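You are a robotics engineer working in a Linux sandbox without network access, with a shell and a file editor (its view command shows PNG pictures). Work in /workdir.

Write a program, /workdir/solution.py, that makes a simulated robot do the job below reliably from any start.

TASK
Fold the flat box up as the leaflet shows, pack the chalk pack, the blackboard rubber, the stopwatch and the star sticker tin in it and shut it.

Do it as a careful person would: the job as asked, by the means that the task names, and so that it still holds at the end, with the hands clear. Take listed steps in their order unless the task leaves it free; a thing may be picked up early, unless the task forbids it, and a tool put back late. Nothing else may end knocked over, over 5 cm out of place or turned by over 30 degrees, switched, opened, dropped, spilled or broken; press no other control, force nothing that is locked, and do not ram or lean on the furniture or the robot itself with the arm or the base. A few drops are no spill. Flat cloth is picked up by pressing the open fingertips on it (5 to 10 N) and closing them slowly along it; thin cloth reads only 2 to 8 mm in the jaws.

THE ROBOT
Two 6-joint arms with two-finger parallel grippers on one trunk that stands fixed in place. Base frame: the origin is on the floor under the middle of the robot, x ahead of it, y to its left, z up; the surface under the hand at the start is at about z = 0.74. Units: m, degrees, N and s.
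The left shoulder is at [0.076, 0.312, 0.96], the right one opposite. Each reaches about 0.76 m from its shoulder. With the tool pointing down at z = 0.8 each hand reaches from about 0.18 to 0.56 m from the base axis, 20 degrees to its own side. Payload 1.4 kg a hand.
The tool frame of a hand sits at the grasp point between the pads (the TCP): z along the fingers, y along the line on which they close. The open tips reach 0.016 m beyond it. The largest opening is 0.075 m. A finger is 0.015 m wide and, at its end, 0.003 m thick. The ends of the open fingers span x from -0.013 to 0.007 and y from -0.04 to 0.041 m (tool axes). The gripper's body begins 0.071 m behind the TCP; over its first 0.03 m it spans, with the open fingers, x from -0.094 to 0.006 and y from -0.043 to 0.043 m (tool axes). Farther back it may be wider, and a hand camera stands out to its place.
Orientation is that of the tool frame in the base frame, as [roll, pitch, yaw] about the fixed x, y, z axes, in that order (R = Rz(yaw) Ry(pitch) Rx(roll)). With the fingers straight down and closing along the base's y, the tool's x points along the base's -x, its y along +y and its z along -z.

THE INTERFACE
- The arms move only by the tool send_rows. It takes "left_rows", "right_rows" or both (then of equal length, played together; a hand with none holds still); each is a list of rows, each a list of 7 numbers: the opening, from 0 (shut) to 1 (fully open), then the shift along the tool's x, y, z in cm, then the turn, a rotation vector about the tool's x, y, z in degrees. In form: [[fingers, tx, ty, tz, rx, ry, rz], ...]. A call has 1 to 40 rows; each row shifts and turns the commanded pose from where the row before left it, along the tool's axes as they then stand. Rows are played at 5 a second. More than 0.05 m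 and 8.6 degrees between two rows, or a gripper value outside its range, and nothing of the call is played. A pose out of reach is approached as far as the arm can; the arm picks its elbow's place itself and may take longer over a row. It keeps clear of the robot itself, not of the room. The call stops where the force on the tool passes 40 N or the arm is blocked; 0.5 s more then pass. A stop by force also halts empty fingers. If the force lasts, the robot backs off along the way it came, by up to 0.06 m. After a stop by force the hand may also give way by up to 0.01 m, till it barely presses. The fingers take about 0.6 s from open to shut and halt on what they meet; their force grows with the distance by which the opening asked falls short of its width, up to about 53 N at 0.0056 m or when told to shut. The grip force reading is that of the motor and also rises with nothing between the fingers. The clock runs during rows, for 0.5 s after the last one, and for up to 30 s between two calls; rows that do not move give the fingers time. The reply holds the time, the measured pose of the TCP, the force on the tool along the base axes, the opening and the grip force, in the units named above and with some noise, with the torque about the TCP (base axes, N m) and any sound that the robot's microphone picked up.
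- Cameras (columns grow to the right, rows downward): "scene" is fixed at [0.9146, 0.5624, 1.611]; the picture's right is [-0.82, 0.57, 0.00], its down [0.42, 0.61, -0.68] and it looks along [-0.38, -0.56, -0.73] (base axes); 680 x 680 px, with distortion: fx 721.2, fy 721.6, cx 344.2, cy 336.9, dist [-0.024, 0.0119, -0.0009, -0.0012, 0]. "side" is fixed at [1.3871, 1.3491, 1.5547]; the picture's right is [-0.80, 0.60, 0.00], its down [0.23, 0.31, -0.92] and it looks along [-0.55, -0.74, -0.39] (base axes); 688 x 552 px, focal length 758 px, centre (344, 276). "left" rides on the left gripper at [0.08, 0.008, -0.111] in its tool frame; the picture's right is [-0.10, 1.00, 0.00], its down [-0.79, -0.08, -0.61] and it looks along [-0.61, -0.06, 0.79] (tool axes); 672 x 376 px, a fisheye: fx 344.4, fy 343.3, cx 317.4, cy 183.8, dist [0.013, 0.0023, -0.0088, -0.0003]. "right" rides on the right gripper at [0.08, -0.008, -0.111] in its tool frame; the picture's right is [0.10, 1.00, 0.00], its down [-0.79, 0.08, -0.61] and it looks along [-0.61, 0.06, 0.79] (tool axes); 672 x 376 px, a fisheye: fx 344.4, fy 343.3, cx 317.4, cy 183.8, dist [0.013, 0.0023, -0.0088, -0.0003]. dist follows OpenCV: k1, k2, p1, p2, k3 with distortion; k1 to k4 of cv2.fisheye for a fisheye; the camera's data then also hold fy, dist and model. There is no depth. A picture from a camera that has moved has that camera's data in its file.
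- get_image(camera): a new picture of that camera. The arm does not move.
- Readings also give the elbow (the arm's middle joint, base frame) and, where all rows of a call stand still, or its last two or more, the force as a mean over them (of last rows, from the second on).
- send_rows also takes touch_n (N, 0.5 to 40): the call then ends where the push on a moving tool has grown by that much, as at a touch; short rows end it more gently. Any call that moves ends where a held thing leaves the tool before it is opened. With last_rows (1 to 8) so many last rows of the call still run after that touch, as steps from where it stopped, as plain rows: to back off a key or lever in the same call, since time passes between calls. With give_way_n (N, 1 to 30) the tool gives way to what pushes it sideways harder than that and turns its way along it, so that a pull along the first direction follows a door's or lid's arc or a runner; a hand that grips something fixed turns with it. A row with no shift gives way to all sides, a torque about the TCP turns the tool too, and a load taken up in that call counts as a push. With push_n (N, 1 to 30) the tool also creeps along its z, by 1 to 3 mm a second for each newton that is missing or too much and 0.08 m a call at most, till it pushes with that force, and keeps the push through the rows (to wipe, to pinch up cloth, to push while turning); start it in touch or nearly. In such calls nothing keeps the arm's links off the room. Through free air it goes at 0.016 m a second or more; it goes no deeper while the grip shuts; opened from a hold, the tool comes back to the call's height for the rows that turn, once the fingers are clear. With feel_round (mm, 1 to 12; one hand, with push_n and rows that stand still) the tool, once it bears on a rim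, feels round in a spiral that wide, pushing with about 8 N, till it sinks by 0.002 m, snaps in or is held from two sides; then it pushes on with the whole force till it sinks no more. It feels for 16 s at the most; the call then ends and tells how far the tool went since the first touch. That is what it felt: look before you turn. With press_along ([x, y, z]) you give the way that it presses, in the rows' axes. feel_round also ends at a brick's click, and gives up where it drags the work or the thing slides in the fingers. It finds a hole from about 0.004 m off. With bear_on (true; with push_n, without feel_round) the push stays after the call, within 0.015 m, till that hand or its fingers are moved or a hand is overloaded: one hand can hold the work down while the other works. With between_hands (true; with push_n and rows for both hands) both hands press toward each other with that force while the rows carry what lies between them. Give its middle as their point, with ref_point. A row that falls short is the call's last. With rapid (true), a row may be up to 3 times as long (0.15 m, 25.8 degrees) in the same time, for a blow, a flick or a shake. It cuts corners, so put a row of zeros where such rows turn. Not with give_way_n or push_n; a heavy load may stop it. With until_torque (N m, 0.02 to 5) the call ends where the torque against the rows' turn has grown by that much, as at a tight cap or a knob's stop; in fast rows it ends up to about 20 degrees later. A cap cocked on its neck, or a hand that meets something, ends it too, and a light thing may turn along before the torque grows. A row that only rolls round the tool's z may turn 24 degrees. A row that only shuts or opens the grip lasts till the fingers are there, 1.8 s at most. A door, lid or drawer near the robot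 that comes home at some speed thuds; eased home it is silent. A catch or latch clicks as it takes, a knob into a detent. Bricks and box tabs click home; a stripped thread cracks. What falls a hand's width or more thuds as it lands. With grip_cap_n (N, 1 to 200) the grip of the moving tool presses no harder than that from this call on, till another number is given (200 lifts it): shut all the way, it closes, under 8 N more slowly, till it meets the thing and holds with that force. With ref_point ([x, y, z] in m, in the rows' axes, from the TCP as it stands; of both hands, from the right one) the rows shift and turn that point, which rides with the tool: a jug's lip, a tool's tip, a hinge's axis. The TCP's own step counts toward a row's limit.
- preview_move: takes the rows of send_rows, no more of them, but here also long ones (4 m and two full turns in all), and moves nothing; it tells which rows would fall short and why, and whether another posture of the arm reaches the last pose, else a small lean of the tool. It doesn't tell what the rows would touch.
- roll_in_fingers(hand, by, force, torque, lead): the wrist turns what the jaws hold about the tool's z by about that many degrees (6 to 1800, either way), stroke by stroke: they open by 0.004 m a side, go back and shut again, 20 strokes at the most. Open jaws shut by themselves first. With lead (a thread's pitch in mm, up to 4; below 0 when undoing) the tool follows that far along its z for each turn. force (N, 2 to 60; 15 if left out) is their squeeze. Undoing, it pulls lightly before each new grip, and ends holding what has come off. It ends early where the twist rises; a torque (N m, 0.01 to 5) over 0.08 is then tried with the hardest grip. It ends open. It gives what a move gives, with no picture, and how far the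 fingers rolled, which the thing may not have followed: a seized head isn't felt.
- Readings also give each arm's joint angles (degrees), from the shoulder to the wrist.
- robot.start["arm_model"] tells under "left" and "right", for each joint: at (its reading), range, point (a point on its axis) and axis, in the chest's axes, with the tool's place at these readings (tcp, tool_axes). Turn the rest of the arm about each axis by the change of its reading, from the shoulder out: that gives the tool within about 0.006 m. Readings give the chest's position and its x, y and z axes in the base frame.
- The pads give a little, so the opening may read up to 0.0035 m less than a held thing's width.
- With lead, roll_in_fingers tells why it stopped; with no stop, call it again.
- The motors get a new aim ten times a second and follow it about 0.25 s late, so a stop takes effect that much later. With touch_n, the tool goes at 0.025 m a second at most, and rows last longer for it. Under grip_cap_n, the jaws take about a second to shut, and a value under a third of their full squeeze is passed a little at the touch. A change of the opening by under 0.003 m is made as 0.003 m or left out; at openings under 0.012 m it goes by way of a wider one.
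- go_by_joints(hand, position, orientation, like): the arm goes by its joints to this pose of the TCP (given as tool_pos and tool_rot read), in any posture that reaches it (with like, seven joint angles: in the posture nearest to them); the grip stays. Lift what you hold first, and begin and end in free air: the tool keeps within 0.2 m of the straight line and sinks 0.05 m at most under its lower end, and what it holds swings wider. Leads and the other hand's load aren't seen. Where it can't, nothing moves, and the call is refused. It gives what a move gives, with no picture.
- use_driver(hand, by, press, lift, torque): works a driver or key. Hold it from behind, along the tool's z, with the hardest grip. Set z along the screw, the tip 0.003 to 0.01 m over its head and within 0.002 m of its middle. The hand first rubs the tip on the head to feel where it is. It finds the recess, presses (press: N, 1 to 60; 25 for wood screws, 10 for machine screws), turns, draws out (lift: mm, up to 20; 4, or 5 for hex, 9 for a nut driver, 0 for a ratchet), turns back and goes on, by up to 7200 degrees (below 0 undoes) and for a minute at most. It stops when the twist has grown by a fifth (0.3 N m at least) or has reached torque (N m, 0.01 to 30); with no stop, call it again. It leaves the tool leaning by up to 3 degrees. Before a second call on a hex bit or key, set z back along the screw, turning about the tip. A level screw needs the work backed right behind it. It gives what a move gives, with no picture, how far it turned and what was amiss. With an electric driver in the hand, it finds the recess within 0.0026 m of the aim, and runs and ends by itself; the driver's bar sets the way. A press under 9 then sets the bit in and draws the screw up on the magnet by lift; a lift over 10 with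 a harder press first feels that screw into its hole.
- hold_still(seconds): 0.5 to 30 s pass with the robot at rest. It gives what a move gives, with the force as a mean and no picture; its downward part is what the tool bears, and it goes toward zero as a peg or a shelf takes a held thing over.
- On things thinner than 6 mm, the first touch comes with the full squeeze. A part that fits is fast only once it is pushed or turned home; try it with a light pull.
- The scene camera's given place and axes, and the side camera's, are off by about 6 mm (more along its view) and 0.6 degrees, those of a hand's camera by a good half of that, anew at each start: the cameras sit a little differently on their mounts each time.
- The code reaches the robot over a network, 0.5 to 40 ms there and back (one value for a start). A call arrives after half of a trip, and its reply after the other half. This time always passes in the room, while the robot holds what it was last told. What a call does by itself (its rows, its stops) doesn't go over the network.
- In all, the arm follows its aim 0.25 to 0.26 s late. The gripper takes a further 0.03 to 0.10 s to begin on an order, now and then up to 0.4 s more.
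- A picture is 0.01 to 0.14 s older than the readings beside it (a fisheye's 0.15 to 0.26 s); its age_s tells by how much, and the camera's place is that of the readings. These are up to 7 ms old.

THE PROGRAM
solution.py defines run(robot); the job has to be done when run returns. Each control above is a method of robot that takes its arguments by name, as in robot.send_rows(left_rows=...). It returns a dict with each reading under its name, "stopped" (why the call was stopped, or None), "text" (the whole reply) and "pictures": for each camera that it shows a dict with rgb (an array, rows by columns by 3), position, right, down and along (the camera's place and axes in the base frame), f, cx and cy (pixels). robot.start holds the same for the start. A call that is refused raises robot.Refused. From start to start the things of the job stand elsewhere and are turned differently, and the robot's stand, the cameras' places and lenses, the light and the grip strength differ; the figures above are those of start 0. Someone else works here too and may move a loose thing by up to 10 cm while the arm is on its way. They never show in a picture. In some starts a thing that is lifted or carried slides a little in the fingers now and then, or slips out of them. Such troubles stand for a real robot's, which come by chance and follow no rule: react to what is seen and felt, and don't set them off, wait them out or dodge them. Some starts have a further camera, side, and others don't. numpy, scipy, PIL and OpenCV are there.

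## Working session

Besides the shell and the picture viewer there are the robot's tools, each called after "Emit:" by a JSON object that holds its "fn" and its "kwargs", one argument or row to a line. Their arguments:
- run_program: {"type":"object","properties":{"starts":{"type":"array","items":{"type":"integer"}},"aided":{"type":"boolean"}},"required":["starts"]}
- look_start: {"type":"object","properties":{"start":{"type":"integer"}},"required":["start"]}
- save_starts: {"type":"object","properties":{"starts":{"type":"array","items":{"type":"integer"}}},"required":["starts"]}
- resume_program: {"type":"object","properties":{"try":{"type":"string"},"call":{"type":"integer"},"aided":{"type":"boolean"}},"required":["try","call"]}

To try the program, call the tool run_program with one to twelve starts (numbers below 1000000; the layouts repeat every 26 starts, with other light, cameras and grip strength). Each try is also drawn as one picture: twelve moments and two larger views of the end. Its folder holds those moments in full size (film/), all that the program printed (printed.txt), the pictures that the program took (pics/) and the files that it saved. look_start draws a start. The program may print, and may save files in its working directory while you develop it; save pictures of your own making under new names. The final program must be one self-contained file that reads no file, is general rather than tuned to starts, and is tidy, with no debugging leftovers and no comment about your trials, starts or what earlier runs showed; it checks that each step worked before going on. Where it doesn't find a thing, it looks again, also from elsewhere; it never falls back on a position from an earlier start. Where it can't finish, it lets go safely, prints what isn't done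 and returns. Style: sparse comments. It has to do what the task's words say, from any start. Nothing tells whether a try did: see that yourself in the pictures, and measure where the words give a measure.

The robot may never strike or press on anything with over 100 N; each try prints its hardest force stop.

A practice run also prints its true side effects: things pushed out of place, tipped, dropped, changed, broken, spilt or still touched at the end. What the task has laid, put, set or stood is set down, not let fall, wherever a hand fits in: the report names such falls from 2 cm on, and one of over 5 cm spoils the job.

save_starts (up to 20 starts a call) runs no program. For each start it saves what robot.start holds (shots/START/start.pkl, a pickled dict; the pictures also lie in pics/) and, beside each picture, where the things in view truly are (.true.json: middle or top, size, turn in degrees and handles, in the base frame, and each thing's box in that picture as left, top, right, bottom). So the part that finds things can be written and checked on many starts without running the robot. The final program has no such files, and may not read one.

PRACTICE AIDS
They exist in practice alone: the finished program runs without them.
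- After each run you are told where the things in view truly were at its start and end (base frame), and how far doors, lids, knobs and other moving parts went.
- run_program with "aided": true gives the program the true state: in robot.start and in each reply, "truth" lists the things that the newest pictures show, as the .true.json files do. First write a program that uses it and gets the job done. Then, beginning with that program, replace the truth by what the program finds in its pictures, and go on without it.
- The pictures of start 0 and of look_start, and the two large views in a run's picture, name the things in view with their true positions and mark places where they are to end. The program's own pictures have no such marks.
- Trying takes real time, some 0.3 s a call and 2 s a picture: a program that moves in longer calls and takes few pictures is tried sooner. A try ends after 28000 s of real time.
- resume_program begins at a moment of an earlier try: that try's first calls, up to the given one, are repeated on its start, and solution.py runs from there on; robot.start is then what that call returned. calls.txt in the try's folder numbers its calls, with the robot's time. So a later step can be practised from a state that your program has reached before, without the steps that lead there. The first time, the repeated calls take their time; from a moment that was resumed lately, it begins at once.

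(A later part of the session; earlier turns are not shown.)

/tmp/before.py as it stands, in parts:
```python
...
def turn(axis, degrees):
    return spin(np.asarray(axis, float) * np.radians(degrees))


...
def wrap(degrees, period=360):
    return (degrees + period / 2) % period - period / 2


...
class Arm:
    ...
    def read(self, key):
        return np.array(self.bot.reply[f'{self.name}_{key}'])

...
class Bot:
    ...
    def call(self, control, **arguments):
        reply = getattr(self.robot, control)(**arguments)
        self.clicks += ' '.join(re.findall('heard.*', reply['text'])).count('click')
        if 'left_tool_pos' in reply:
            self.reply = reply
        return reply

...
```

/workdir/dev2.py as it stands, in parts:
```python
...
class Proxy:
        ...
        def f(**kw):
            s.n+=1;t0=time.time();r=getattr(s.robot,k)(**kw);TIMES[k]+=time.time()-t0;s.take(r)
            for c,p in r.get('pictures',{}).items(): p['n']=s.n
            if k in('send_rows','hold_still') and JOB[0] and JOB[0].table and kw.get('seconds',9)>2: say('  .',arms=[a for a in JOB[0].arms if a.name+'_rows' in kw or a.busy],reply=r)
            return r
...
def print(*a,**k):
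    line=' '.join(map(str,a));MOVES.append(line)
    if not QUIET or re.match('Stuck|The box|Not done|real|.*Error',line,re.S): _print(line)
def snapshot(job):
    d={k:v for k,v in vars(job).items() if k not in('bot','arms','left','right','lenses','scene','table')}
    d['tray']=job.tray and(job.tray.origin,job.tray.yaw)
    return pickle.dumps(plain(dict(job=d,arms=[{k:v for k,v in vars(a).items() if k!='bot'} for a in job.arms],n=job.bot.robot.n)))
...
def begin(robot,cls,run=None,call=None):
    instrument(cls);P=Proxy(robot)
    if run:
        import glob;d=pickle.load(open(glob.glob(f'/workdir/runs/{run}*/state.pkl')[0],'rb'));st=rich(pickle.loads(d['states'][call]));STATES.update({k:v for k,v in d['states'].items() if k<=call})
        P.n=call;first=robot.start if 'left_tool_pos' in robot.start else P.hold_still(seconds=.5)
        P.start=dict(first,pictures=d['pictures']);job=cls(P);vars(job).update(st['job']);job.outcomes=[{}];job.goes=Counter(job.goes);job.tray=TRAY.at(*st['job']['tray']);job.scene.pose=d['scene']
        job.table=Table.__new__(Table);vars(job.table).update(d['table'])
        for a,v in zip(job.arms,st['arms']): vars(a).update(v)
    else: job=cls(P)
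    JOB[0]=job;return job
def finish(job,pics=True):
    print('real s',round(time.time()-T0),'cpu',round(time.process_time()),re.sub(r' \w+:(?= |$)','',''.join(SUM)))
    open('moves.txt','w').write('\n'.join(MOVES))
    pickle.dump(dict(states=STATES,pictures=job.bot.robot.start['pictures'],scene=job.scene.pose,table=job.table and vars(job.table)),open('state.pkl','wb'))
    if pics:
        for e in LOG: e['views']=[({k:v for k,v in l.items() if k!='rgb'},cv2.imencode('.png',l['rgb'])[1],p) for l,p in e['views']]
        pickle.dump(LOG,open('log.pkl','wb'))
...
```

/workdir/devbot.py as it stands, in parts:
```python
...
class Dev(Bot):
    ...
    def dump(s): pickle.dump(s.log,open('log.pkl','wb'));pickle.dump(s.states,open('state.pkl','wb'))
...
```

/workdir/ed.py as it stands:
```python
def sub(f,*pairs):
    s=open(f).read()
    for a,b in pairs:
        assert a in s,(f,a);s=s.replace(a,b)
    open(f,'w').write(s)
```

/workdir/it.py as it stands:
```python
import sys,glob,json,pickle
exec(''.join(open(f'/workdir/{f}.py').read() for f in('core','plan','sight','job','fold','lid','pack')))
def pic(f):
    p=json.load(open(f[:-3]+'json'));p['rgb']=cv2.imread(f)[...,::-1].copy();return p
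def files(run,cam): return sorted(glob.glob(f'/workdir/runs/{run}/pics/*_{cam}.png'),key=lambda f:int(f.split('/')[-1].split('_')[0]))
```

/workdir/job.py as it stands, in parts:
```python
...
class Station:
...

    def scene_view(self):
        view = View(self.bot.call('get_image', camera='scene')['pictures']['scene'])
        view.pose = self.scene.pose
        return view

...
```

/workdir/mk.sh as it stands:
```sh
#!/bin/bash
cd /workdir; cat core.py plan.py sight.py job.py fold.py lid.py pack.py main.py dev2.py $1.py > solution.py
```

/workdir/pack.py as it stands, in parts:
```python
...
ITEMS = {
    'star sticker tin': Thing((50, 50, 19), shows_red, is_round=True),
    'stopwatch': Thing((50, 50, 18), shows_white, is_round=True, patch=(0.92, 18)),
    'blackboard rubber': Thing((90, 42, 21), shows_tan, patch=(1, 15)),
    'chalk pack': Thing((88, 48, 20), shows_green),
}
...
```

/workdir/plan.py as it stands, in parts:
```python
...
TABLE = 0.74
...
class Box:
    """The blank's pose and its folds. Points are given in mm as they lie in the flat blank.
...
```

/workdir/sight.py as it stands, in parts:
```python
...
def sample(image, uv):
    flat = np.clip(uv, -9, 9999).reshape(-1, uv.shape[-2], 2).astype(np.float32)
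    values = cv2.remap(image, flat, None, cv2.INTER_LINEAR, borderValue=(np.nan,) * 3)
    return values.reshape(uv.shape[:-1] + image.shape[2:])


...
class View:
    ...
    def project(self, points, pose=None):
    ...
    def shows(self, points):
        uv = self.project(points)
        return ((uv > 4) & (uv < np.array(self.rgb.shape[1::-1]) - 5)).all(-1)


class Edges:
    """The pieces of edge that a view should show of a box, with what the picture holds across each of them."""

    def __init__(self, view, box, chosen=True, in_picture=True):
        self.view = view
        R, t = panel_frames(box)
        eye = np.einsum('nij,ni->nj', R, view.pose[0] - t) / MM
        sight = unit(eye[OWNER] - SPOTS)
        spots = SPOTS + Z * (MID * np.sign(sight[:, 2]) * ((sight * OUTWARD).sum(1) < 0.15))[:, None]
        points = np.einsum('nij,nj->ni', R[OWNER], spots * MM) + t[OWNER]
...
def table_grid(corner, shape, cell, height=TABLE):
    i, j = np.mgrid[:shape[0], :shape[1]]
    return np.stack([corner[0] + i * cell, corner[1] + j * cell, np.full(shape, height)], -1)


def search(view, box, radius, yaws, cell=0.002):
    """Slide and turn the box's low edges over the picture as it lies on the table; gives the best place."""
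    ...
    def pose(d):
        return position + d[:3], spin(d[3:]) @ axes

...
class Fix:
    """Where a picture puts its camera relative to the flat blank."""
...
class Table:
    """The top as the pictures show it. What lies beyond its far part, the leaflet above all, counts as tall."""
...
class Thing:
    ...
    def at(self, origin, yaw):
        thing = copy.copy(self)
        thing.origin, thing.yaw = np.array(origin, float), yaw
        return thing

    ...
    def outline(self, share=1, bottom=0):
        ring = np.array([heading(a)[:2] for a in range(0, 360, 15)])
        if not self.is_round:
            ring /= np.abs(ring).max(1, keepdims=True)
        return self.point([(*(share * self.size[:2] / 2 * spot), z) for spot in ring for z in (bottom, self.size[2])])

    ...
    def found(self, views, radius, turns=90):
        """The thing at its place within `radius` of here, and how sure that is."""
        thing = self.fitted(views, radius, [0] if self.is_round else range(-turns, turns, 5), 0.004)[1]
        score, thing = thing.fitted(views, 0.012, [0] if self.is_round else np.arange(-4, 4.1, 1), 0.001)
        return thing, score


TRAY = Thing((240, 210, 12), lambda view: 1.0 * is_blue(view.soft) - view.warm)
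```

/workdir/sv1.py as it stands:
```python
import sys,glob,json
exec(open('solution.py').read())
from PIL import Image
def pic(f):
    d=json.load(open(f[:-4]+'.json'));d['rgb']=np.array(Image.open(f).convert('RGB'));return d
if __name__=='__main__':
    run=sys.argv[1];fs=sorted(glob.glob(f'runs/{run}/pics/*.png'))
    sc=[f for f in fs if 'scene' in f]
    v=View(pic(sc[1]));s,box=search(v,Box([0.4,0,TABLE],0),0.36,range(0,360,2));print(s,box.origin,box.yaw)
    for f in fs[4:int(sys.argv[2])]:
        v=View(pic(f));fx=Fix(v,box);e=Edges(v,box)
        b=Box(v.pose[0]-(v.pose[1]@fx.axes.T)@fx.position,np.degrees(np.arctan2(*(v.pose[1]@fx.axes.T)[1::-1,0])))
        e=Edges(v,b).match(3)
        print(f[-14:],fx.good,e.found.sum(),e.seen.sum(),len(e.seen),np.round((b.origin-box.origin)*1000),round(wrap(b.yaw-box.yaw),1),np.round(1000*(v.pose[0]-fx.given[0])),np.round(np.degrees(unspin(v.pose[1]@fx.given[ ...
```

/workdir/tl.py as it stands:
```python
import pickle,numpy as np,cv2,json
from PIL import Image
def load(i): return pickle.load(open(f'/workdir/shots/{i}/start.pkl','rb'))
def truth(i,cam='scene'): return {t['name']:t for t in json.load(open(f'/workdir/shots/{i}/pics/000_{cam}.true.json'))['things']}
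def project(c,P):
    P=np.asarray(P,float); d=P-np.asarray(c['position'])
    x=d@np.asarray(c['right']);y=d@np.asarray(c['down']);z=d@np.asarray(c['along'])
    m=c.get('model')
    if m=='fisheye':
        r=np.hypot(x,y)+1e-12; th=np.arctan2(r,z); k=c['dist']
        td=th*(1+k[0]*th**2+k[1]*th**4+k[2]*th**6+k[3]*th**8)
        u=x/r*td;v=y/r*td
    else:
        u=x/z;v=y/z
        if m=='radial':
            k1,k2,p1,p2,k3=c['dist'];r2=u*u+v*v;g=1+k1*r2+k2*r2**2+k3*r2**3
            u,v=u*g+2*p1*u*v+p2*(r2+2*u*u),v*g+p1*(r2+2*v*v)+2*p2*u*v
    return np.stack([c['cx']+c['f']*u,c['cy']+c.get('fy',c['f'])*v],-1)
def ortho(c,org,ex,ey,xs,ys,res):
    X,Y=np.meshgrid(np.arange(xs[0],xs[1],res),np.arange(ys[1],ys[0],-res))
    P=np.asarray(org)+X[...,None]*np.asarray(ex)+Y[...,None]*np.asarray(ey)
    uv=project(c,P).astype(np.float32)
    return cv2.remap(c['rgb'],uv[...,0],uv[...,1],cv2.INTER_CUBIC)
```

View /workdir/v/a.png

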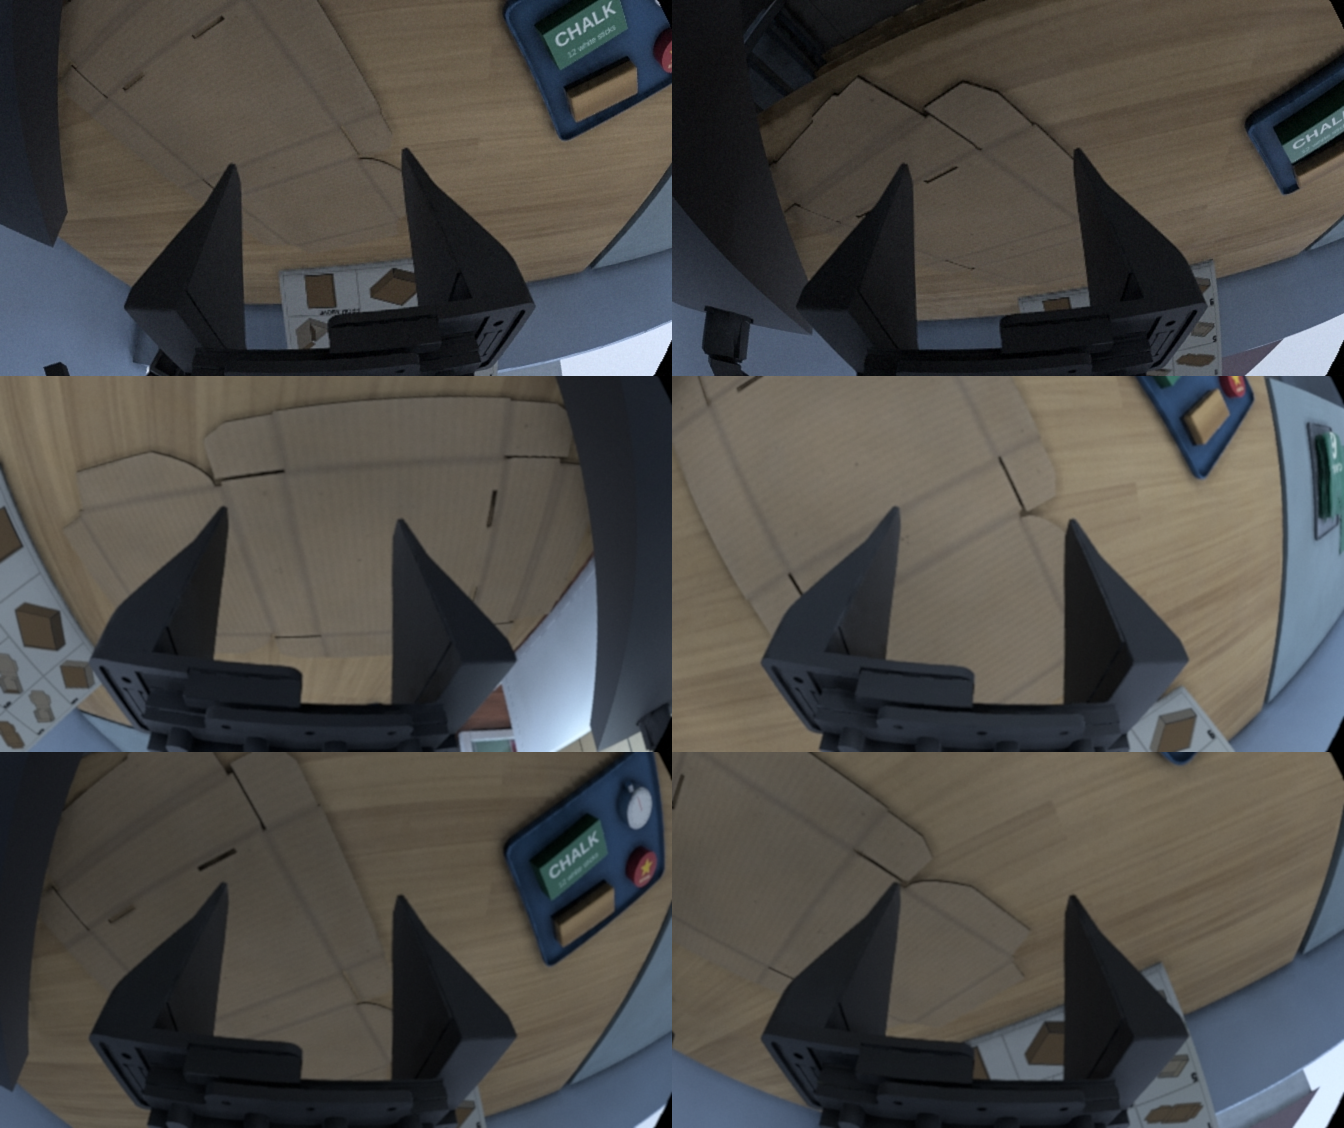

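```bash
cd /workdir && export OMP_NUM_THREADS=1 OPENBLAS_NUM_THREADS=1 && ls shots | wc -l && for d in runs/*; do n=$(ls $d/pics 2>/dev/null | grep -c png); if [ $n -gt 20 ]; then echo -n "${d#runs/} "; fi; done; df -h /workdir | tail -1; cat > wb1.py <<'E'
from sv1 import *
import os,pickle
G=table_grid((0.22,-0.4),(45,70),0.01).reshape(-1,3)
def est(p):
    v=View(p);s=sample(v.soft,v.project(G)[None])[0];s=s[v.shows(G)&((G-v.pose[0])@v.pose[1][:,2]>0.05)]
    s=s[s[:,0]>0.6*np.percentile(s[:,0],90)] if len(s) else s
    if len(s)<100: return [np.nan]*5
    r=np.log(s[:,0]/s[:,2]);lo,hi=np.percentile(r,[50,90]);w=s[(r>=lo)&(r<=hi)]
    m=np.median(w,0)
    return [m[0]/m[2],m[1]/np.sqrt(m[0]*m[2]),m[0],np.exp(np.percentile(r,25)),len(s)]
if __name__=='__main__':
  out={}
  for d in sorted(glob.glob('runs/*'),reverse=True):
    st=int(d.split('start')[1]);fs=sorted(glob.glob(d+'/pics/*.png'),key=lambda f:int(f.split('/')[-1].split('_')[0]))
    if st in out or len(fs)<24 or int(fs[5].split('/')[-1].split('_')[0])>40: continue
    out[st]={c:np.array([est(pic(f)) for f in [f for f in fs if f.endswith(c+'.png')][:k]]) for c,k in(('scene',3),('left',10),('right',10))}
  pickle.dump(out,open('v/wb.pkl','wb'))
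  for c in('scene','left','right'):
    a=np.array([np.nanmedian(o[c][1:],0) for o in out.values()]);sd=np.array([np.nanstd(o[c][1:],0) for o in out.values()])
    print(c,len(a));print(np.round(np.nanpercentile(a,[0,5,25,50,75,95,100],0).T[:4],2));print('within',np.round(np.nanmedian(sd,0),3))
    print('lowest',[(k,round(x,2)) for x,k in sorted(zip(a[:,0],out))[:6]],'highest',[(k,round(x,2)) for x,k in sorted(zip(a[:,0],out))[-4:]])
  print(np.round(out[111]['right'],2))
E
python wb1.py 2>&1 | grep -v Warn
```

```text
26
006_start14 060_start14 062_start14 064_start14 065_start14 066_start14 068_start19 068_start6 073_start0 073_start13 073_start19 073_start2 073_start20 073_start4 074_start0 074_start1 074_start10 074_start14 074_start20 074_start24 074_start6 076_start14 077_start14 082_start0 082_start1 082_start10 082_start19 082_start24 082_start5 082_start6 082_start9 086_start26 086_start27 086_start29 086_start31 086_start32 086_start35 086_start36 086_start37 086_start45 086_start46 086_start48 086_start50 087_start28 087_start29 087_start30 087_start33 087_start34 087_start38 087_start39 087_start44 088_start33 088_start41 088_start42 088_start43 088_start44 088_start47 088_start49 088_start51 090_start52 090_start53 090_start57 090_start58 090_start59 090_start61 090_start62 090_start73 092_start53 092_start58 092_start59 092_start61 092_start62 092_start74 092_start76 092_start89 093_start80 093_start81 093_start82 093_start86 093_start90 093_start91 093_start92 093_start98 094_start75 094_start77 094_start93 094_start94 094_start95 094_start96 094_start97 094_start99 095_start99 102_start100 102_start101 102_start104 102_start109 102_start53 102_start93 102_start96 102_start99 103_start110 103_start111 103_start112 103_start113 103_start114 103_start115 103_start116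 103_start117 /dev/vda        252G   15G   67G  18% /
scene 76
[[  1.29   1.45   1.53   1.61   1.71   1.8    1.86]
 [  1.03   1.04   1.05   1.07   1.08   1.1    1.13]
 [121.41 128.37 137.46 144.6  158.22 177.52 199.45]
 [  1.2    1.34   1.42   1.48   1.57   1.66   1.72]]
within [0.001 0.    0.094 0.    0.5  ]
lowest [(45, np.float64(1.29)), (111, np.float64(1.38)), (31, np.float64(1.41)), (92, np.float64(1.42)), (57, np.float64(1.46)), (35, np.float64(1.46))] highest [(95, np.float64(1.8)), (39, np.float64(1.84)), (110, np.float64(1.85)), (77, np.float64(1.86))]
left 76
[[  1.28   1.32   1.49   1.55   1.64   1.76   1.87]
 [  1.02   1.03   1.05   1.06   1.07   1.08   1.11]
 [100.04 109.14 119.85 133.14 143.44 160.84 178.12]
 [  1.23   1.27   1.41   1.47   1.56   1.68   1.75]]
within [3.50000e-02 5.00000e-03 1.38720e+01 8.00000e-03 3.92261e+02]
lowest [(111, np.float64(1.28)), (31, np.float64(1.29)), (19, np.float64(1.3)), (57, np.float64(1.31)), (27, np.float64(1.32)), (35, np.float64(1.34))] highest [(47, np.float64(1.77)), (110, np.float64(1.81)), (115, np.float64(1.81)), (33, np.float64(1.87))]
right 76
[[  1.27   1.34   1.47   1.57   1.68   1.78   1.86]
 [  1.02   1.03   1.04   1.06   1.07   1.09   1.1 ]
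 [ 96.91 101.75 115.99 127.46 142.67 157.03 177.11]
 [  1.19   1.27   1.41   1.49   1.59   1.68   1.77]]
within [4.00000e-02 7.00000e-03 1.47100e+01 1.30000e-02 4.61234e+02]
lowest [(111, np.float64(1.27)), (45, np.float64(1.31)), (35, np.float64(1.33)), (97, np.float64(1.34)), (57, np.float64(1.34)), (41, np.float64(1.36))] highest [(47, np.float64(1.81)), (110, np.float64(1.83)), (89, np.float64(1.84)), (51, np.float64(1.86))]
[[1.2900e+00 1.0400e+00 1.0569e+02 1.1900e+00 2.3240e+03]
 [1.2200e+00 1.0300e+00 1.0778e+02 1.1800e+00 1.6540e+03]
 [1.2300e+00 1.0300e+00 1.0854e+02 1.1900e+00 1.1130e+03]
 [1.3200e+00 1.0400e+00 1.2569e+02 1.1900e+00 8.1300e+02]
 [1.3100e+00 1.0400e+00 1.2764e+02 1.1900e+00 1.2810e+03]
 [1.2900e+00 1.0300e+00 1.3378e+02 1.2000e+00 1.2120e+03]
 [1.2300e+00 1.0300e+00 1.1763e+02 1.2000e+00 1.3600e+03]
 [1.2700e+00 1.0400e+00 8.8970e+01 1.1900e+00 1.3580e+03]
 [1.2700e+00 1.0400e+00 9.7470e+01 1.1900e+00 1.3710e+03]
 [1.2000e+00 1.0300e+00 1.0596e+02 7.8000e-01 1.1600e+03]]
```

```bash
cd /workdir && export OMP_NUM_THREADS=1 OPENBLAS_NUM_THREADS=1 && cat it9.py | head -50; echo ------; cat lg.py | head -40; grep -n "View(" *.py | grep -v "^solution\|^old_\|^it\|^lg\|^sc" | cut -c1-170
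```

```text
exec(open('/workdir/it.py').read())
from tl import load,truth
k='blackboard rubber';it=ITEMS[k]
V=[(View(load(n)['pictures']['scene']),truth(n)) for n in range(26) if n!=22]
ref=[ (ITEMS['star sticker tin'].at([*T['star sticker tin']['centre'][:2],.744],0).found([v],.03)[0].origin-T['star sticker tin']['centre'])[:2] for v,T in V]
for h in (7,11,15,19):
    it.patch=(1,h);S=[];E=[]
    for (v,T),r in zip(V,ref):
        t,s=it.at([*T[k]['centre'][:2],.744],0).found([v],.03);S.append(s);E.append(np.linalg.norm((t.origin-T[k]['centre'])[:2]-r)*1000)
    print(h,np.percentile(S,[0,50,100]).round(2),np.percentile(E,[50,90,100]).round(1))
------
"""replay tracker log: lg.py run [idx...] ; draws last listed"""
import glob
exec(open('/workdir/vt.py').read())
SHORT={'left side':'Ls','right side':'Rs','left front ear':'LF','right front ear':'RF','left back ear':'LB','right back ear':'RB','front':'F','inner':'I','back':'B','lid':'lid','tuck':'tk','left wing':'Lw','right wing':'Rw'}
LONG={'front':'front wall','top':'wall top','inner':'inner wall','back':'back wall','tuck':'lid flap','left wing':'left lid wing','right wing':'right lid wing'}
I=lambda v:'('+','.join('%d'%round(x) for x in v)+')'
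def entries(run): return pickle.load(open(glob.glob(f'/workdir/runs/{run}*/log.pkl')[0],'rb'))
def views_of(e):
    out=[]
    for i,(l,png,pose) in enumerate(e['views']):
        v=View(dict(l,rgb=cv2.imdecode(png,1)));v.pose=pose;out.append(v.hidden_by(*e['balls'][i]) if e.get('balls') and e['balls'][i] else v)
    return out
def diff(b,e):
    if not e['truth']: return I([*b.origin[:2]*1000,b.yaw])+''.join(f' {SHORT[k]}={b.angles[k]:.0f}' for k in e['doubts'])
    T=Box(*e['truth'][1:]);o=f"d{I(b.local(T.origin)[:2])}{wrap(T.yaw-b.yaw):+.0f}"
    for k in SHORT:
        fr='flat box '+LONG.get(k,k) in e['fresh']
        if k in e['doubts'] or fr and abs(T.angles[k]-b.angles[k])>3.5: o+=f" {SHORT[k]}={b.angles[k]:.0f}/{T.angles[k]:.0f}{'' if fr else '?'}"
    return o
if __name__=='__main__':
    E=entries(sys.argv[1]);idx=[int(a) for a in sys.argv[2:]] or range(len(E))
    for i in idx:
        e=E[i];vs=views_of(e);t0=time.time();b,ev,s,sp=track(vs,Box(*e['prior'][1:]),e['doubts'])
        print(i,'#',e['n'],'prior',diff(Box(*e['prior'][1:]),e),'->',diff(b,e),f'v{len(vs)} s{s:.2f}',{SHORT.get(k,k):round(float(v),1) for k,v in sp.items() if k in e['doubts'] or k=='place'},f'{time.time()-t0:.1f}s')
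    sheet([draw(v,b) for v in vs],n=2,w=640,h=420)
cal1.py:14:            v=View(pic(f));q=arm.joints_of(v.pose);v.pose=arm.camera(q,np.zeros(18));fx=Fix(v,box);p=arm.camera(q,arm.errors);vs.append(v)
cal1.py:15:            b2=search(View(pic(f)) if 0 else (lambda w:(setattr(w,"pose",arm.camera(q,np.zeros(18))),w)[1])(View(pic(f))),box,0.05,np.arange(-9,10,1.5))[1];ims
cal2.py:10:    sc=View(pic([f for f in fs if 'scene' in f][-1]));box=search(sc,box,.05,range(-6,7,2))[1];sf=Fix(sc,box);fixes={};out=run
cal2.py:14:            v=View(pic(f));q=arm.joints_of(v.pose);v.pose=arm.camera(q,arm.errors);fixes[arm].append((q,Fix(v,box)))
inbox.py:4:    v=View(dict(l,rgb=cv2.imdecode(im,1)));v.pose=p;return v
job.py:63:        self.scene = View(robot.start['pictures']['scene'])
job.py:64:        self.lenses = {arm: View(robot.start['pictures'][arm.name]) for arm in self.arms}
job.py:91:        view = View(self.bot.call('get_image', camera='scene')['pictures']['scene'])
job.py:97:        view = View(self.bot.call('get_image', camera=arm.name)['pictures'][arm.name])
mock2.py:39:        v=View(load(n)['pictures']['scene']);fb=truth(n)['flat box'];box=Box([*fb['centre'][:2],.74],fb['yaw']);b=search(v,box,.05,range(-4,5))[1]
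mock2.py:41:        P=load(n)['pictures'];vs+=[View(P['side'])] if n in(4,6,8,11,13,22,25) else []
sv1.py:9:    v=View(pic(sc[1]));s,box=search(v,Box([0.4,0,TABLE],0),0.36,range(0,360,2));print(s,box.origin,box.yaw)
sv1.py:11:        v=View(pic(f));fx=Fix(v,box);e=Edges(v,box)
tr.py:7:    p=json.load(open(f[:-3]+'json'));p['rgb']=cv2.imread(f)[...,::-1];v=View(p);v.pose=d['scene']
wb1.py:5:    v=View(p);s=sample(v.soft,v.project(G)[None])[0];s=s[v.shows(G)&((G-v.pose[0])@v.pose[1][:,2]>0.05)]
```

```bash
cd /workdir && export OMP_NUM_THREADS=1 OPENBLAS_NUM_THREADS=1 && python - <<'E'
from ed import sub
sub('sight.py',("class Edges:\n",'''class Camera:
    """Evens out a camera's colour cast and brightness by how the wooden top has looked in its first pictures."""

    WOOD = np.array([140, 119, 89])

    def __init__(self):
        self.woods = []

    def learn(self, view):
        points = table_grid((0.22, -0.4), (45, 70), 0.01).reshape(-1, 3)
        points = points[view.shows(points) & ((points - view.pose[0]) @ view.pose[1][:, 2] > 0.05)]
        if len(points) > 300:
            colours = sample(view.soft, view.project(points)[None])[0]
            colours = colours[colours[:, 0] >= 0.6 * np.percentile(colours[:, 0], 90)]
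            warmer = colours[np.argsort(colours[:, 0] / (colours[:, 2] + 1))][len(colours) // 2:]
            self.woods.append(np.median(warmer, 0))

    def view(self, picture):
        if len(self.woods) < 10:
            self.learn(View(picture))
        return View(dict(picture, rgb=picture['rgb'] * self.WOOD / np.median(self.woods or [self.WOOD], 0)))


class Edges:
'''))
sub('job.py',("""        self.scene = View(robot.start['pictures']['scene'])
""","""        self.cameras = {name: Camera() for name in ('scene', 'left', 'right')}
        self.scene = self.cameras['scene'].view(robot.start['pictures']['scene'])
"""),
("""    def scene_view(self):
        view = View(self.bot.call('get_image', camera='scene')['pictures']['scene'])
""","""    def view(self, camera):
        return self.cameras[camera].view(self.bot.call('get_image', camera=camera)['pictures'][camera])

    def scene_view(self):
        view = self.view('scene')
"""),
("        view = View(self.bot.call('get_image', camera=arm.name)['pictures'][arm.name])\n","        view = self.view(arm.name)\n"))
sub('dev2.py',("not in('bot','arms','left','right','lenses','scene','table')}","not in('bot','arms','left','right','lenses','scene','table')}\n    d['cameras']={k:c.woods for k,c in job.cameras.items()}"),
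("job=cls(P);vars(job).update(st['job']);","job=cls(P);cams=job.cameras;vars(job).update(st['job']);[setattr(cams[k],'woods',w) for k,w in st['job'].get('cameras',{}).items()];job.cameras=cams;"),
("cv2.imencode('.png',l['rgb'])","cv2.imencode('.png',np.clip(l['rgb'],0,255).round().astype(np.uint8))"))
E
python fin.py
cat > sv2.py <<'E'
from sv1 import *
def files(st):
    for d in sorted(glob.glob(f'runs/*_start{st}'),reverse=True):
        fs=sorted(glob.glob(d+'/pics/*.png'),key=lambda f:int(f.split('/')[-1].split('_')[0]))
        if len(fs)>=24 and int(fs[5].split('/')[-1].split('_')[0])<=40: return fs
if __name__=='__main__':
  for st in sys.argv[1:]:
    fs=files(st);line=st
    for wb in(0,1):
        cams={c:Camera() for c in('scene','left','right')};mk=lambda f,c:cams[c].view(pic(f)) if wb else View(pic(f))
        sc=[f for f in fs if 'scene' in f];mk(sc[0],'scene');v=mk(sc[1],'scene');s,box=search(v,Box([0.4,0,TABLE],0),0.36,range(0,360,2))
        tray,ts=TRAY.at((0.5,0.1,TABLE),0).found([v],.55)
        line+=f' | {s:.0f} tray {ts:.2f} items '+' '.join('%.2f'%it.at([*tray.origin[:2],.744],0).found([v],.11)[1] for it in ITEMS.values())
        for c in('left','right'):
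            fx=[Fix(mk(f,c),box) for f in [f for f in fs if f.endswith(c+'.png')][1:10]]
            line+=f' {c[0]}{sum(f.good for f in fx)}'
        if wb: line+=' '+' '.join('%.2f'%(w[0]/w[2]) for w in [np.median(c.woods,0) for c in cams.values()])+' first '+' '.join('%.2f'%(c.woods[0][0]/c.woods[0][2]) for c in cams.values())
    print(line,flush=True)
E
(python sv2.py 111 45 31 57 110 47 > v/a.txt & python sv2.py 35 19 27 97 33 77 > v/b.txt; wait); cat v/a.txt v/b.txt
```

```text
2562 lines; long: []
111 | 71 tray 0.59 items 0.86 0.71 0.68 0.86 l7 r0 | 71 tray 0.60 items 0.86 0.79 0.67 0.87 l6 r9 1.41 1.30 1.23 first 1.42 1.29 1.23
45 | 6 tray 0.63 items 0.89 0.75 0.69 0.88 l9 r9 | 27 tray 0.70 items 0.89 0.91 0.70 0.87 l8 r9 1.29 1.37 1.35 first 1.29 1.36 1.34
31 | 22 tray 0.62 items 0.87 0.90 0.66 0.86 l8 r9 | 22 tray 0.65 items 0.87 0.90 0.67 0.85 l9 r9 1.42 1.35 1.46 first 1.42 1.32 1.43
57 | 36 tray 0.66 items 0.90 0.90 0.68 0.83 l9 r9 | 36 tray 0.67 items 0.90 0.92 0.69 0.82 l9 r9 1.47 1.37 1.34 first 1.47 1.33 1.34
110 | 85 tray 0.33 items 0.57 0.88 0.44 0.83 l8 r9 | 83 tray 0.41 items 0.57 0.83 0.55 0.78 l9 r9 1.88 1.84 1.83 first 1.89 1.77 1.83
47 | 60 tray 0.66 items 0.87 0.91 0.70 0.88 l7 r9 | 61 tray 0.67 items 0.87 0.91 0.70 0.88 l7 r9 1.61 1.74 1.75 first 1.61 1.87 1.84
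35 | 66 tray 0.63 items 0.90 0.86 0.70 0.84 l9 r9 | 66 tray 0.59 items 0.90 0.90 0.70 0.86 l9 r9 1.46 1.34 1.36 first 1.47 1.39 1.34
19 | 85 tray 0.63 items 0.90 0.85 0.68 0.82 l8 r9 | 84 tray 0.60 items 0.89 0.88 0.67 0.84 l8 r9 1.48 1.32 1.41 first 1.47 1.35 1.37
27 | 69 tray 0.66 items 0.89 0.90 0.72 0.85 l8 r9 | 68 tray 0.65 items 0.89 0.90 0.71 0.85 l8 r9 1.53 1.36 1.46 first 1.53 1.35 1.47
97 | 76 tray 0.64 items 0.90 0.90 0.73 0.81 l9 r9 | 76 tray 0.61 items 0.90 0.90 0.72 0.82 l9 r9 1.51 1.37 1.32 first 1.50 1.44 1.33
33 | 39 tray 0.47 items 0.83 0.85 0.50 0.74 l6 r9 | 38 tray 0.50 items 0.83 0.83 0.54 0.77 l8 r9 1.74 1.84 1.73 first 1.76 1.92 1.66
77 | 69 tray 0.61 items 0.90 0.86 0.71 0.90 l8 r9 | 69 tray 0.69 items 0.90 0.90 0.74 0.85 l9 r9 1.87 1.74 1.77 first 1.87 1.74 1.78
```

```bash
cd /workdir && export OMP_NUM_THREADS=1 OPENBLAS_NUM_THREADS=1 && cat > sv3.py <<'E'
from sv2 import *
ims=[]
for st in sys.argv[1:]:
    fs=files(st);sc=[f for f in fs if 'scene' in f];c=Camera();c.view(pic(sc[0]));v=c.view(pic(sc[1]))
    tray,ts=TRAY.at((0.5,0.1,TABLE),0).found([v],.55);im=np.clip(v.rgb,0,255).astype(np.uint8).copy()
    for t in [tray]+[it.at([*tray.origin[:2],.744],0).found([v],.11)[0] for it in ITEMS.values()]:
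        for uv in v.project(t.outline()[1::2]): cv2.circle(im,uv.round().astype(int).tolist(),1,(255,255,0),-1)
    ims.append(im[:680,:680])
h=max(i.shape[0] for i in ims);Image.fromarray(np.hstack([np.pad(i,((0,h-i.shape[0]),(0,0),(0,0))) for i in ims])).save('v/a.png')
E
python sv3.py 110 45
```

```text
(no output)
```

View /workdir/v/a.png

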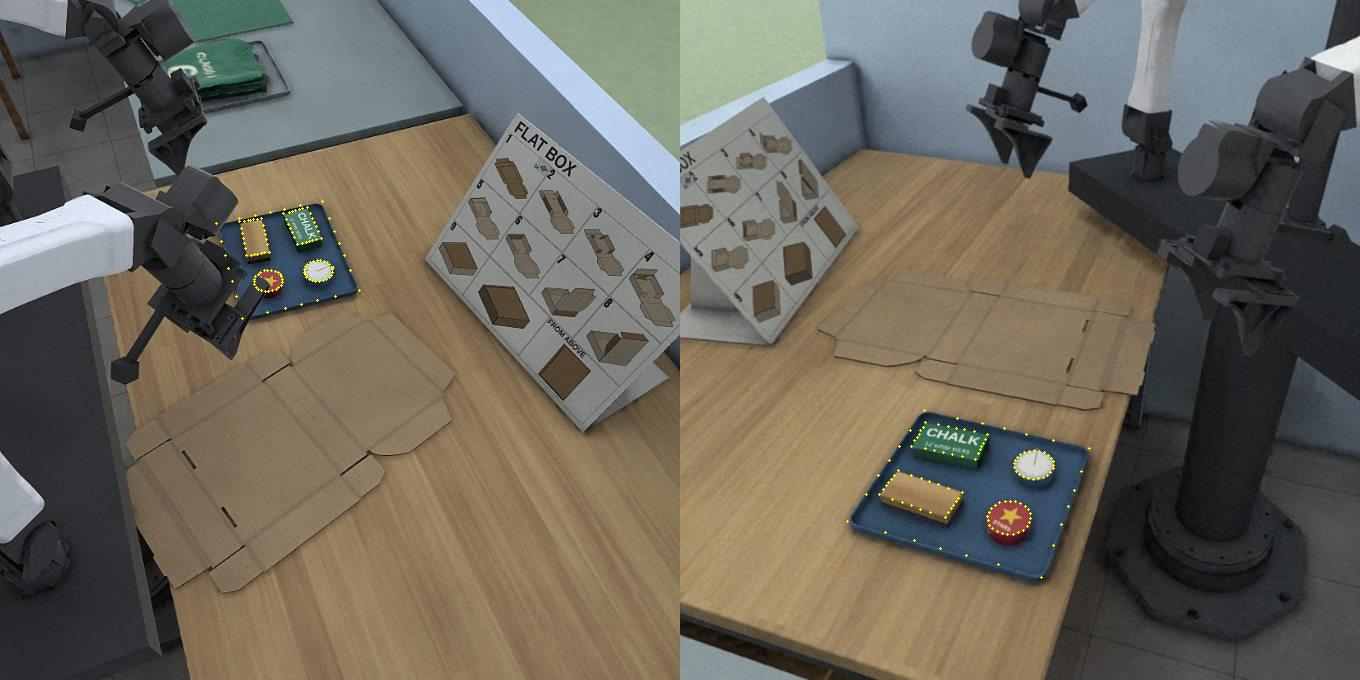

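```bash
cd /workdir && export OMP_NUM_THREADS=1 OPENBLAS_NUM_THREADS=1 && cat > sv4.py <<'E'
from sv2 import *
import pickle
from tl import truth
sts=sorted(pickle.load(open('v/wb.pkl','rb')))[int(sys.argv[1])::2]
for st in sts:
    fs=files(st);sc=[f for f in fs if 'scene' in f];c=Camera();c.view(pic(sc[0]));v=c.view(pic(sc[1]));pose=v.pose
    s,box=search(v,Box([0.4,0,TABLE],0),0.36,range(0,360,2));fx=Fix(v,box);v.pose=pose
    T=truth(st%26)['flat box'];d=np.linalg.norm(box.origin[:2]-T['centre'][:2])*1000
    tray,ts=TRAY.at((0.5,0.1,TABLE),0).found([v],.55);tb=Table([v],box,tray)
    it=[it.at([*tray.origin[:2],.744],0).found([v],.11)[1] for it in ITEMS.values()]
    print(st%26,st,f's{s:.0f} d{d:.0f} y{wrap(box.yaw-T["yaw"]):.0f}',fx.good,f'tray{ts:.2f} min{min(it):.2f} area{(tb.inset>0).sum()*25e-6:.2f} end{tb.right_end:.2f}',flush=True)
E
(python sv4.py 0 > v/a.txt & python sv4.py 1 > v/b.txt; wait); cat v/a.txt v/b.txt | sort -n | awk '{printf "%s%s", $0, (NR%2?"   |   ":"\n")}'
python - <<'E'
exec(open('/workdir/sv1.py').read().split("if __name__")[0])
im=cv2.imread('/workdir/runs/103_start110/pics/000_scene.png')
H=cv2.getPerspectiveTransform(np.float32([[518,113],[712,275],[584,431],[426,261]]),np.float32([[0,0],[1000,0],[1000,900],[0,900]]))
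cv2.imwrite('/workdir/v/a.png',cv2.warpPerspective(im,H,(1000,900),flags=cv2.INTER_CUBIC))
E
```

```text
0 0 s82 d10 y0 True tray0.70 min0.72 area0.80 end-0.90   |   0 104 s12 d34 y0 True tray0.69 min0.70 area0.74 end-0.83
0 26 s37 d30 y0 True tray0.68 min0.70 area0.79 end-0.88   |   0 52 s90 d10 y0 True tray0.72 min0.73 area0.80 end-0.90
1 1 s65 d25 y-1 True tray0.60 min0.71 area0.84 end-0.90   |   1 27 s68 d10 y-1 True tray0.65 min0.71 area0.84 end-0.90
1 53 s81 d14 y-1 True tray0.67 min0.73 area0.77 end-0.90   |   2 2 s67 d4 y0 True tray0.68 min0.70 area0.84 end-0.90
2 28 s46 d26 y0 True tray0.55 min0.62 area0.94 end-0.90   |   2 80 s92 d7 y0 True tray0.71 min0.76 area0.84 end-0.90
3 29 s91 d7 y-1 True tray0.63 min0.68 area0.61 end-0.70   |   3 81 s76 d7 y-1 True tray0.54 min0.57 area0.94 end-0.90
4 30 s83 d3 y1 True tray0.66 min0.69 area0.92 end-0.90   |   4 4 s81 d9 y-1 True tray0.66 min0.71 area0.92 end-0.90
4 82 s78 d6 y-1 True tray0.61 min0.73 area0.87 end-0.90   |   5 109 s83 d1 y0 True tray0.62 min0.65 area0.78 end-0.85
5 31 s22 d23 y-2 True tray0.65 min0.67 area0.77 end-0.85   |   5 5 s82 d9 y0 True tray0.66 min0.67 area0.80 end-0.90
5 57 s36 d26 y0 True tray0.67 min0.69 area0.82 end-0.90   |   6 110 s83 d2 y1 True tray0.41 min0.55 area0.77 end-0.67
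6 32 s85 d2 y-1 True tray0.31 min0.28 area0.82 end-0.72   |   6 58 s29 d12 y1 True tray0.66 min0.67 area0.69 end-0.56
6 6 s62 d3 y1 True tray0.57 min0.69 area0.97 end-0.81   |   7 111 s71 d11 y1 True tray0.60 min0.67 area0.72 end-0.67
7 33 s38 d22 y-1 True tray0.50 min0.54 area0.94 end-0.90   |   7 59 s56 d12 y1 True tray0.52 min0.68 area0.70 end-0.65
8 112 s14 d29 y1 True tray0.71 min0.72 area0.74 end-0.90   |   8 34 s81 d8 y1 True tray0.65 min0.68 area0.89 end-0.90
8 86 s83 d13 y1 True tray0.29 min0.01 area0.58 end-0.69   |   9 113 s83 d17 y1 True tray0.62 min0.66 area0.89 end-0.90
9 35 s66 d8 y1 True tray0.59 min0.70 area0.78 end-0.90   |   9 61 s80 d6 y-1 True tray0.70 min0.73 area0.79 end-0.90
9 9 s66 d11 y-1 True tray0.56 min0.63 area0.76 end-0.83   |   10 10 s86 d6 y-1 True tray0.54 min0.63 area0.61 end-0.68
10 114 s75 d17 y-1 True tray0.53 min0.58 area0.78 end-0.61   |   10 62 s83 d6 y-1 True tray0.35 min0.27 area0.85 end-0.73
11 115 s76 d7 y-1 True tray0.39 min0.17 area0.80 end-0.64   |   11 37 s33 d16 y1 True tray0.63 min0.69 area0.69 end-0.47
11 89 s86 d9 y-1 True tray0.38 min0.35 area0.76 end-0.62   |   12 116 s83 d18 y-1 True tray0.70 min0.74 area0.80 end-0.90
12 38 s31 d28 y-1 True tray0.62 min0.65 area0.88 end-0.88   |   12 90 s65 d26 y1 True tray0.70 min0.71 area0.67 end-0.75
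13 117 s76 d14 y1 True tray0.69 min0.71 area0.81 end-0.90   |   13 13 s61 d21 y1 True tray0.59 min0.70 area0.78 end-0.75
13 39 s91 d4 y1 True tray0.62 min0.69 area0.89 end-0.90   |   13 91 s79 d8 y-1 True tray0.69 min0.73 area0.88 end-0.90
14 14 s71 d18 y0 True tray0.57 min0.65 area0.79 end-0.83   |   14 92 s89 d8 y0 True tray0.61 min0.67 area0.65 end-0.68
15 41 s94 d6 y-1 True tray0.69 min0.72 area0.73 end-0.90   |   15 93 s91 d14 y-1 True tray0.65 min0.70 area0.83 end-0.90
16 42 s63 d17 y0 True tray0.58 min0.71 area0.74 end-0.90   |   16 94 s90 d9 y0 True tray0.69 min0.72 area0.79 end-0.90
17 43 s68 d4 y1 True tray0.55 min0.68 area0.73 end-0.74   |   17 95 s87 d11 y-1 True tray0.69 min0.72 area0.79 end-0.90
18 44 s81 d9 y0 True tray0.56 min0.66 area0.84 end-0.42   |   18 96 s68 d10 y0 True tray0.58 min0.65 area0.93 end-0.47
19 19 s84 d16 y0 True tray0.60 min0.67 area0.90 end-0.90   |   19 45 s27 d25 y0 True tray0.70 min0.70 area0.69 end-0.71
19 97 s76 d6 y0 True tray0.61 min0.72 area0.84 end-0.90   |   20 20 s89 d6 y-1 True tray0.66 min0.67 area0.78 end-0.90
20 46 s43 d10 y-1 True tray0.65 min0.65 area0.86 end-0.90   |   20 98 s80 d6 y-1 True tray0.71 min0.74 area0.77 end-0.90
21 47 s61 d31 y0 True tray0.67 min0.70 area0.95 end-0.90   |   21 73 s82 d8 y0 True tray0.66 min0.69 area0.94 end-0.90
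21 99 s96 d14 y0 True tray0.71 min0.74 area0.87 end-0.90   |   22 100 s84 d18 y1 True tray0.57 min0.64 area0.77 end-0.82
22 48 s39 d18 y1 True tray0.62 min0.67 area1.03 end-0.83   |   22 74 s92 d2 y1 True tray0.60 min0.62 area0.75 end-0.60
23 101 s65 d12 y0 True tray0.67 min0.70 area0.78 end-0.85   |   23 49 s78 d9 y0 True tray0.64 min0.68 area0.89 end-0.90
23 75 s71 d16 y0 True tray0.65 min0.68 area0.81 end-0.84   |   24 24 s65 d16 y0 True tray0.45 min0.65 area0.70 end-0.76
24 50 s77 d13 y0 True tray0.25 min0.00 area1.07 end-0.86   |   24 76 s74 d19 y0 True tray0.37 min0.02 area1.00 end-0.89
25 51 s76 d9 y0 True tray0.70 min0.75 area0.79 end-0.90   |   25 77 s69 d13 y0 True tray0.69 min0.74 area0.77 end-0.90
```

View /workdir/v/a.png

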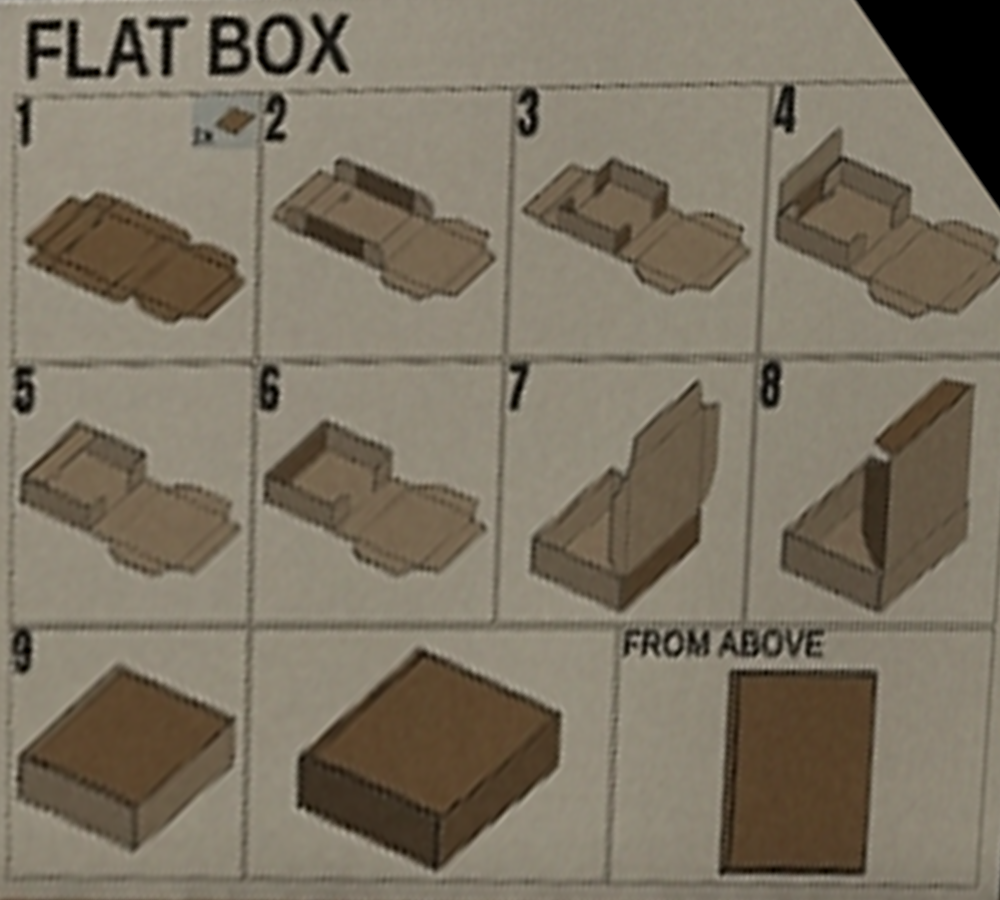

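```bash
cd /workdir && export OMP_NUM_THREADS=1 OPENBLAS_NUM_THREADS=1 && cat > sv5.py <<'E'
from sv2 import *
import time
from tl import truth
for st in map(int,sys.argv[1:]):
    fs=files(st);sc=[f for f in fs if 'scene' in f];c=Camera();c.view(pic(sc[0]));v=c.view(pic(sc[1]));pose=v.pose
    y=round(truth(st%26)['flat box']['yaw']);line=str(st)
    for dz in(0,.02,-.02):
        v.pose=pose[0]+dz*Z,pose[1];t0=time.time()
        good=search(v,Box([0.4,0,TABLE],0),0.36,range(y-6,y+7,2))[0];bad,b=search(v,Box([0.4,0,TABLE],0),0.36,range(y+14,y+346,2))
        line+=f' | {good:.0f} vs {bad:.0f}@{wrap(b.yaw-y):.0f}'
    print(line,round(time.time()-t0,1),flush=True)
E
(python sv5.py 104 112 31 45 58 > v/a.txt & python sv5.py 38 37 57 26 52 > v/b.txt; wait); cat v/a.txt v/b.txt
```

```text
104 | 12 vs 11@-180 | 9 vs 17@-180 | 84 vs 32@-180 5.7
112 | 8 vs 8@178 | 7 vs 9@-180 | 63 vs 28@-178 6.0
31 | 22 vs 13@178 | 5 vs 9@-180 | 62 vs 22@178 5.6
45 | 27 vs 19@-180 | 10 vs 14@-180 | 79 vs 32@-180 6.2
58 | 40 vs 31@-180 | 4 vs 8@-178 | 98 vs 34@-180 5.8
38 | 45 vs 31@-180 | 8 vs 10@-180 | 70 vs 31@-180 5.7
37 | 21 vs 18@-180 | -5 vs 5@-178 | 73 vs 25@-178 6.0
57 | 36 vs 31@-180 | 10 vs 12@-180 | 86 vs 38@-180 5.6
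26 | 37 vs 25@-180 | 9 vs 16@-180 | 83 vs 35@-180 6.2
52 | 90 vs 45@-180 | 12 vs 13@-180 | 53 vs 30@-180 5.9
```

```bash
cd /workdir && export OMP_NUM_THREADS=1 OPENBLAS_NUM_THREADS=1 && cat > sv5.py <<'E'
from sv2 import *
import time
from tl import truth
for st in map(int,sys.argv[1:]):
    fs=files(st);sc=[f for f in fs if 'scene' in f];c=Camera();c.view(pic(sc[0]));v=c.view(pic(sc[1]));pose=v.pose
    T=truth(st%26)['flat box'];y=round(T['yaw']);line='%3d'%st
    for kind in('z','along','tilt'):
        r=[]
        for k in(-2,-1,0,1,2):
            v.pose={'z':(pose[0]+k*.015*Z,pose[1]),'along':(pose[0]-k*.02*pose[1][:,2],pose[1]),'tilt':(pose[0],turn(pose[1][:,0],k*.7)@pose[1])}[kind]
            s,b=search(v,Box([*T['centre'][:2],TABLE],0),0.08,range(y-4,y+5,2));r.append((s,k,np.linalg.norm(b.origin[:2]-T['centre'][:2])*1000))
        line+=' | %s s%.0f k%d d%.0f'%(kind,*max(r))
    print(line,'  plain s%.0f d%.0f'%r[2][::2],flush=True)
E
(python sv5.py 104 112 31 45 58 46 48 33 28 47 90 > v/a.txt & python sv5.py 38 37 57 26 52 1 13 6 42 9 > v/b.txt; wait); cat v/a.txt v/b.txt
```

```text
104 | z s79 k-1 d16 | along s84 k-2 d35 | tilt s85 k-1 d12   plain s12 d34
112 | z s60 k-1 d10 | along s64 k-2 d26 | tilt s66 k-1 d6   plain s9 d28
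 31 | z s54 k-1 d7 | along s62 k-2 d24 | tilt s51 k-1 d6   plain s20 d23
 45 | z s81 k-1 d6 | along s75 k-1 d27 | tilt s78 k-1 d6   plain s28 d25
 58 | z s103 k-1 d10 | along s97 k-1 d9 | tilt s101 k-1 d14   plain s37 d10
 46 | z s91 k-1 d7 | along s92 k-2 d16 | tilt s97 k-1 d15   plain s45 d10
 48 | z s93 k-1 d14 | along s88 k-1 d17 | tilt s85 k-1 d22   plain s49 d19
 33 | z s55 k-2 d27 | along s58 k-2 d22 | tilt s54 k-1 d33   plain s46 d23
 28 | z s71 k-1 d8 | along s68 k-2 d24 | tilt s66 k-1 d20   plain s45 d26
 47 | z s84 k-1 d23 | along s83 k-2 d31 | tilt s87 k-1 d24   plain s61 d31
 90 | z s87 k-1 d13 | along s93 k-1 d24 | tilt s93 k-1 d14   plain s68 d24
 38 | z s78 k-1 d10 | along s78 k-1 d29 | tilt s79 k-1 d8   plain s44 d30
 37 | z s79 k-1 d6 | along s75 k-1 d16 | tilt s88 k-1 d8   plain s22 d15
 57 | z s90 k-1 d13 | along s88 k-1 d27 | tilt s86 k-1 d10   plain s39 d25
 26 | z s82 k-1 d10 | along s76 k-1 d29 | tilt s82 k-1 d6   plain s38 d29
 52 | z s90 k0 d9 | along s90 k0 d9 | tilt s90 k0 d9   plain s90 d9
  1 | z s63 k0 d26 | along s65 k1 d26 | tilt s63 k0 d26   plain s63 d26
 13 | z s58 k1 d0 | along s63 k1 d18 | tilt s60 k1 d4   plain s50 d21
  6 | z s67 k0 d3 | along s67 k0 d3 | tilt s67 k0 d3   plain s67 d3
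 42 | z s89 k1 d8 | along s89 k1 d18 | tilt s90 k1 d13   plain s60 d17
  9 | z s74 k0 d10 | along s74 k0 d10 | tilt s74 k0 d10   plain s74 d10
```

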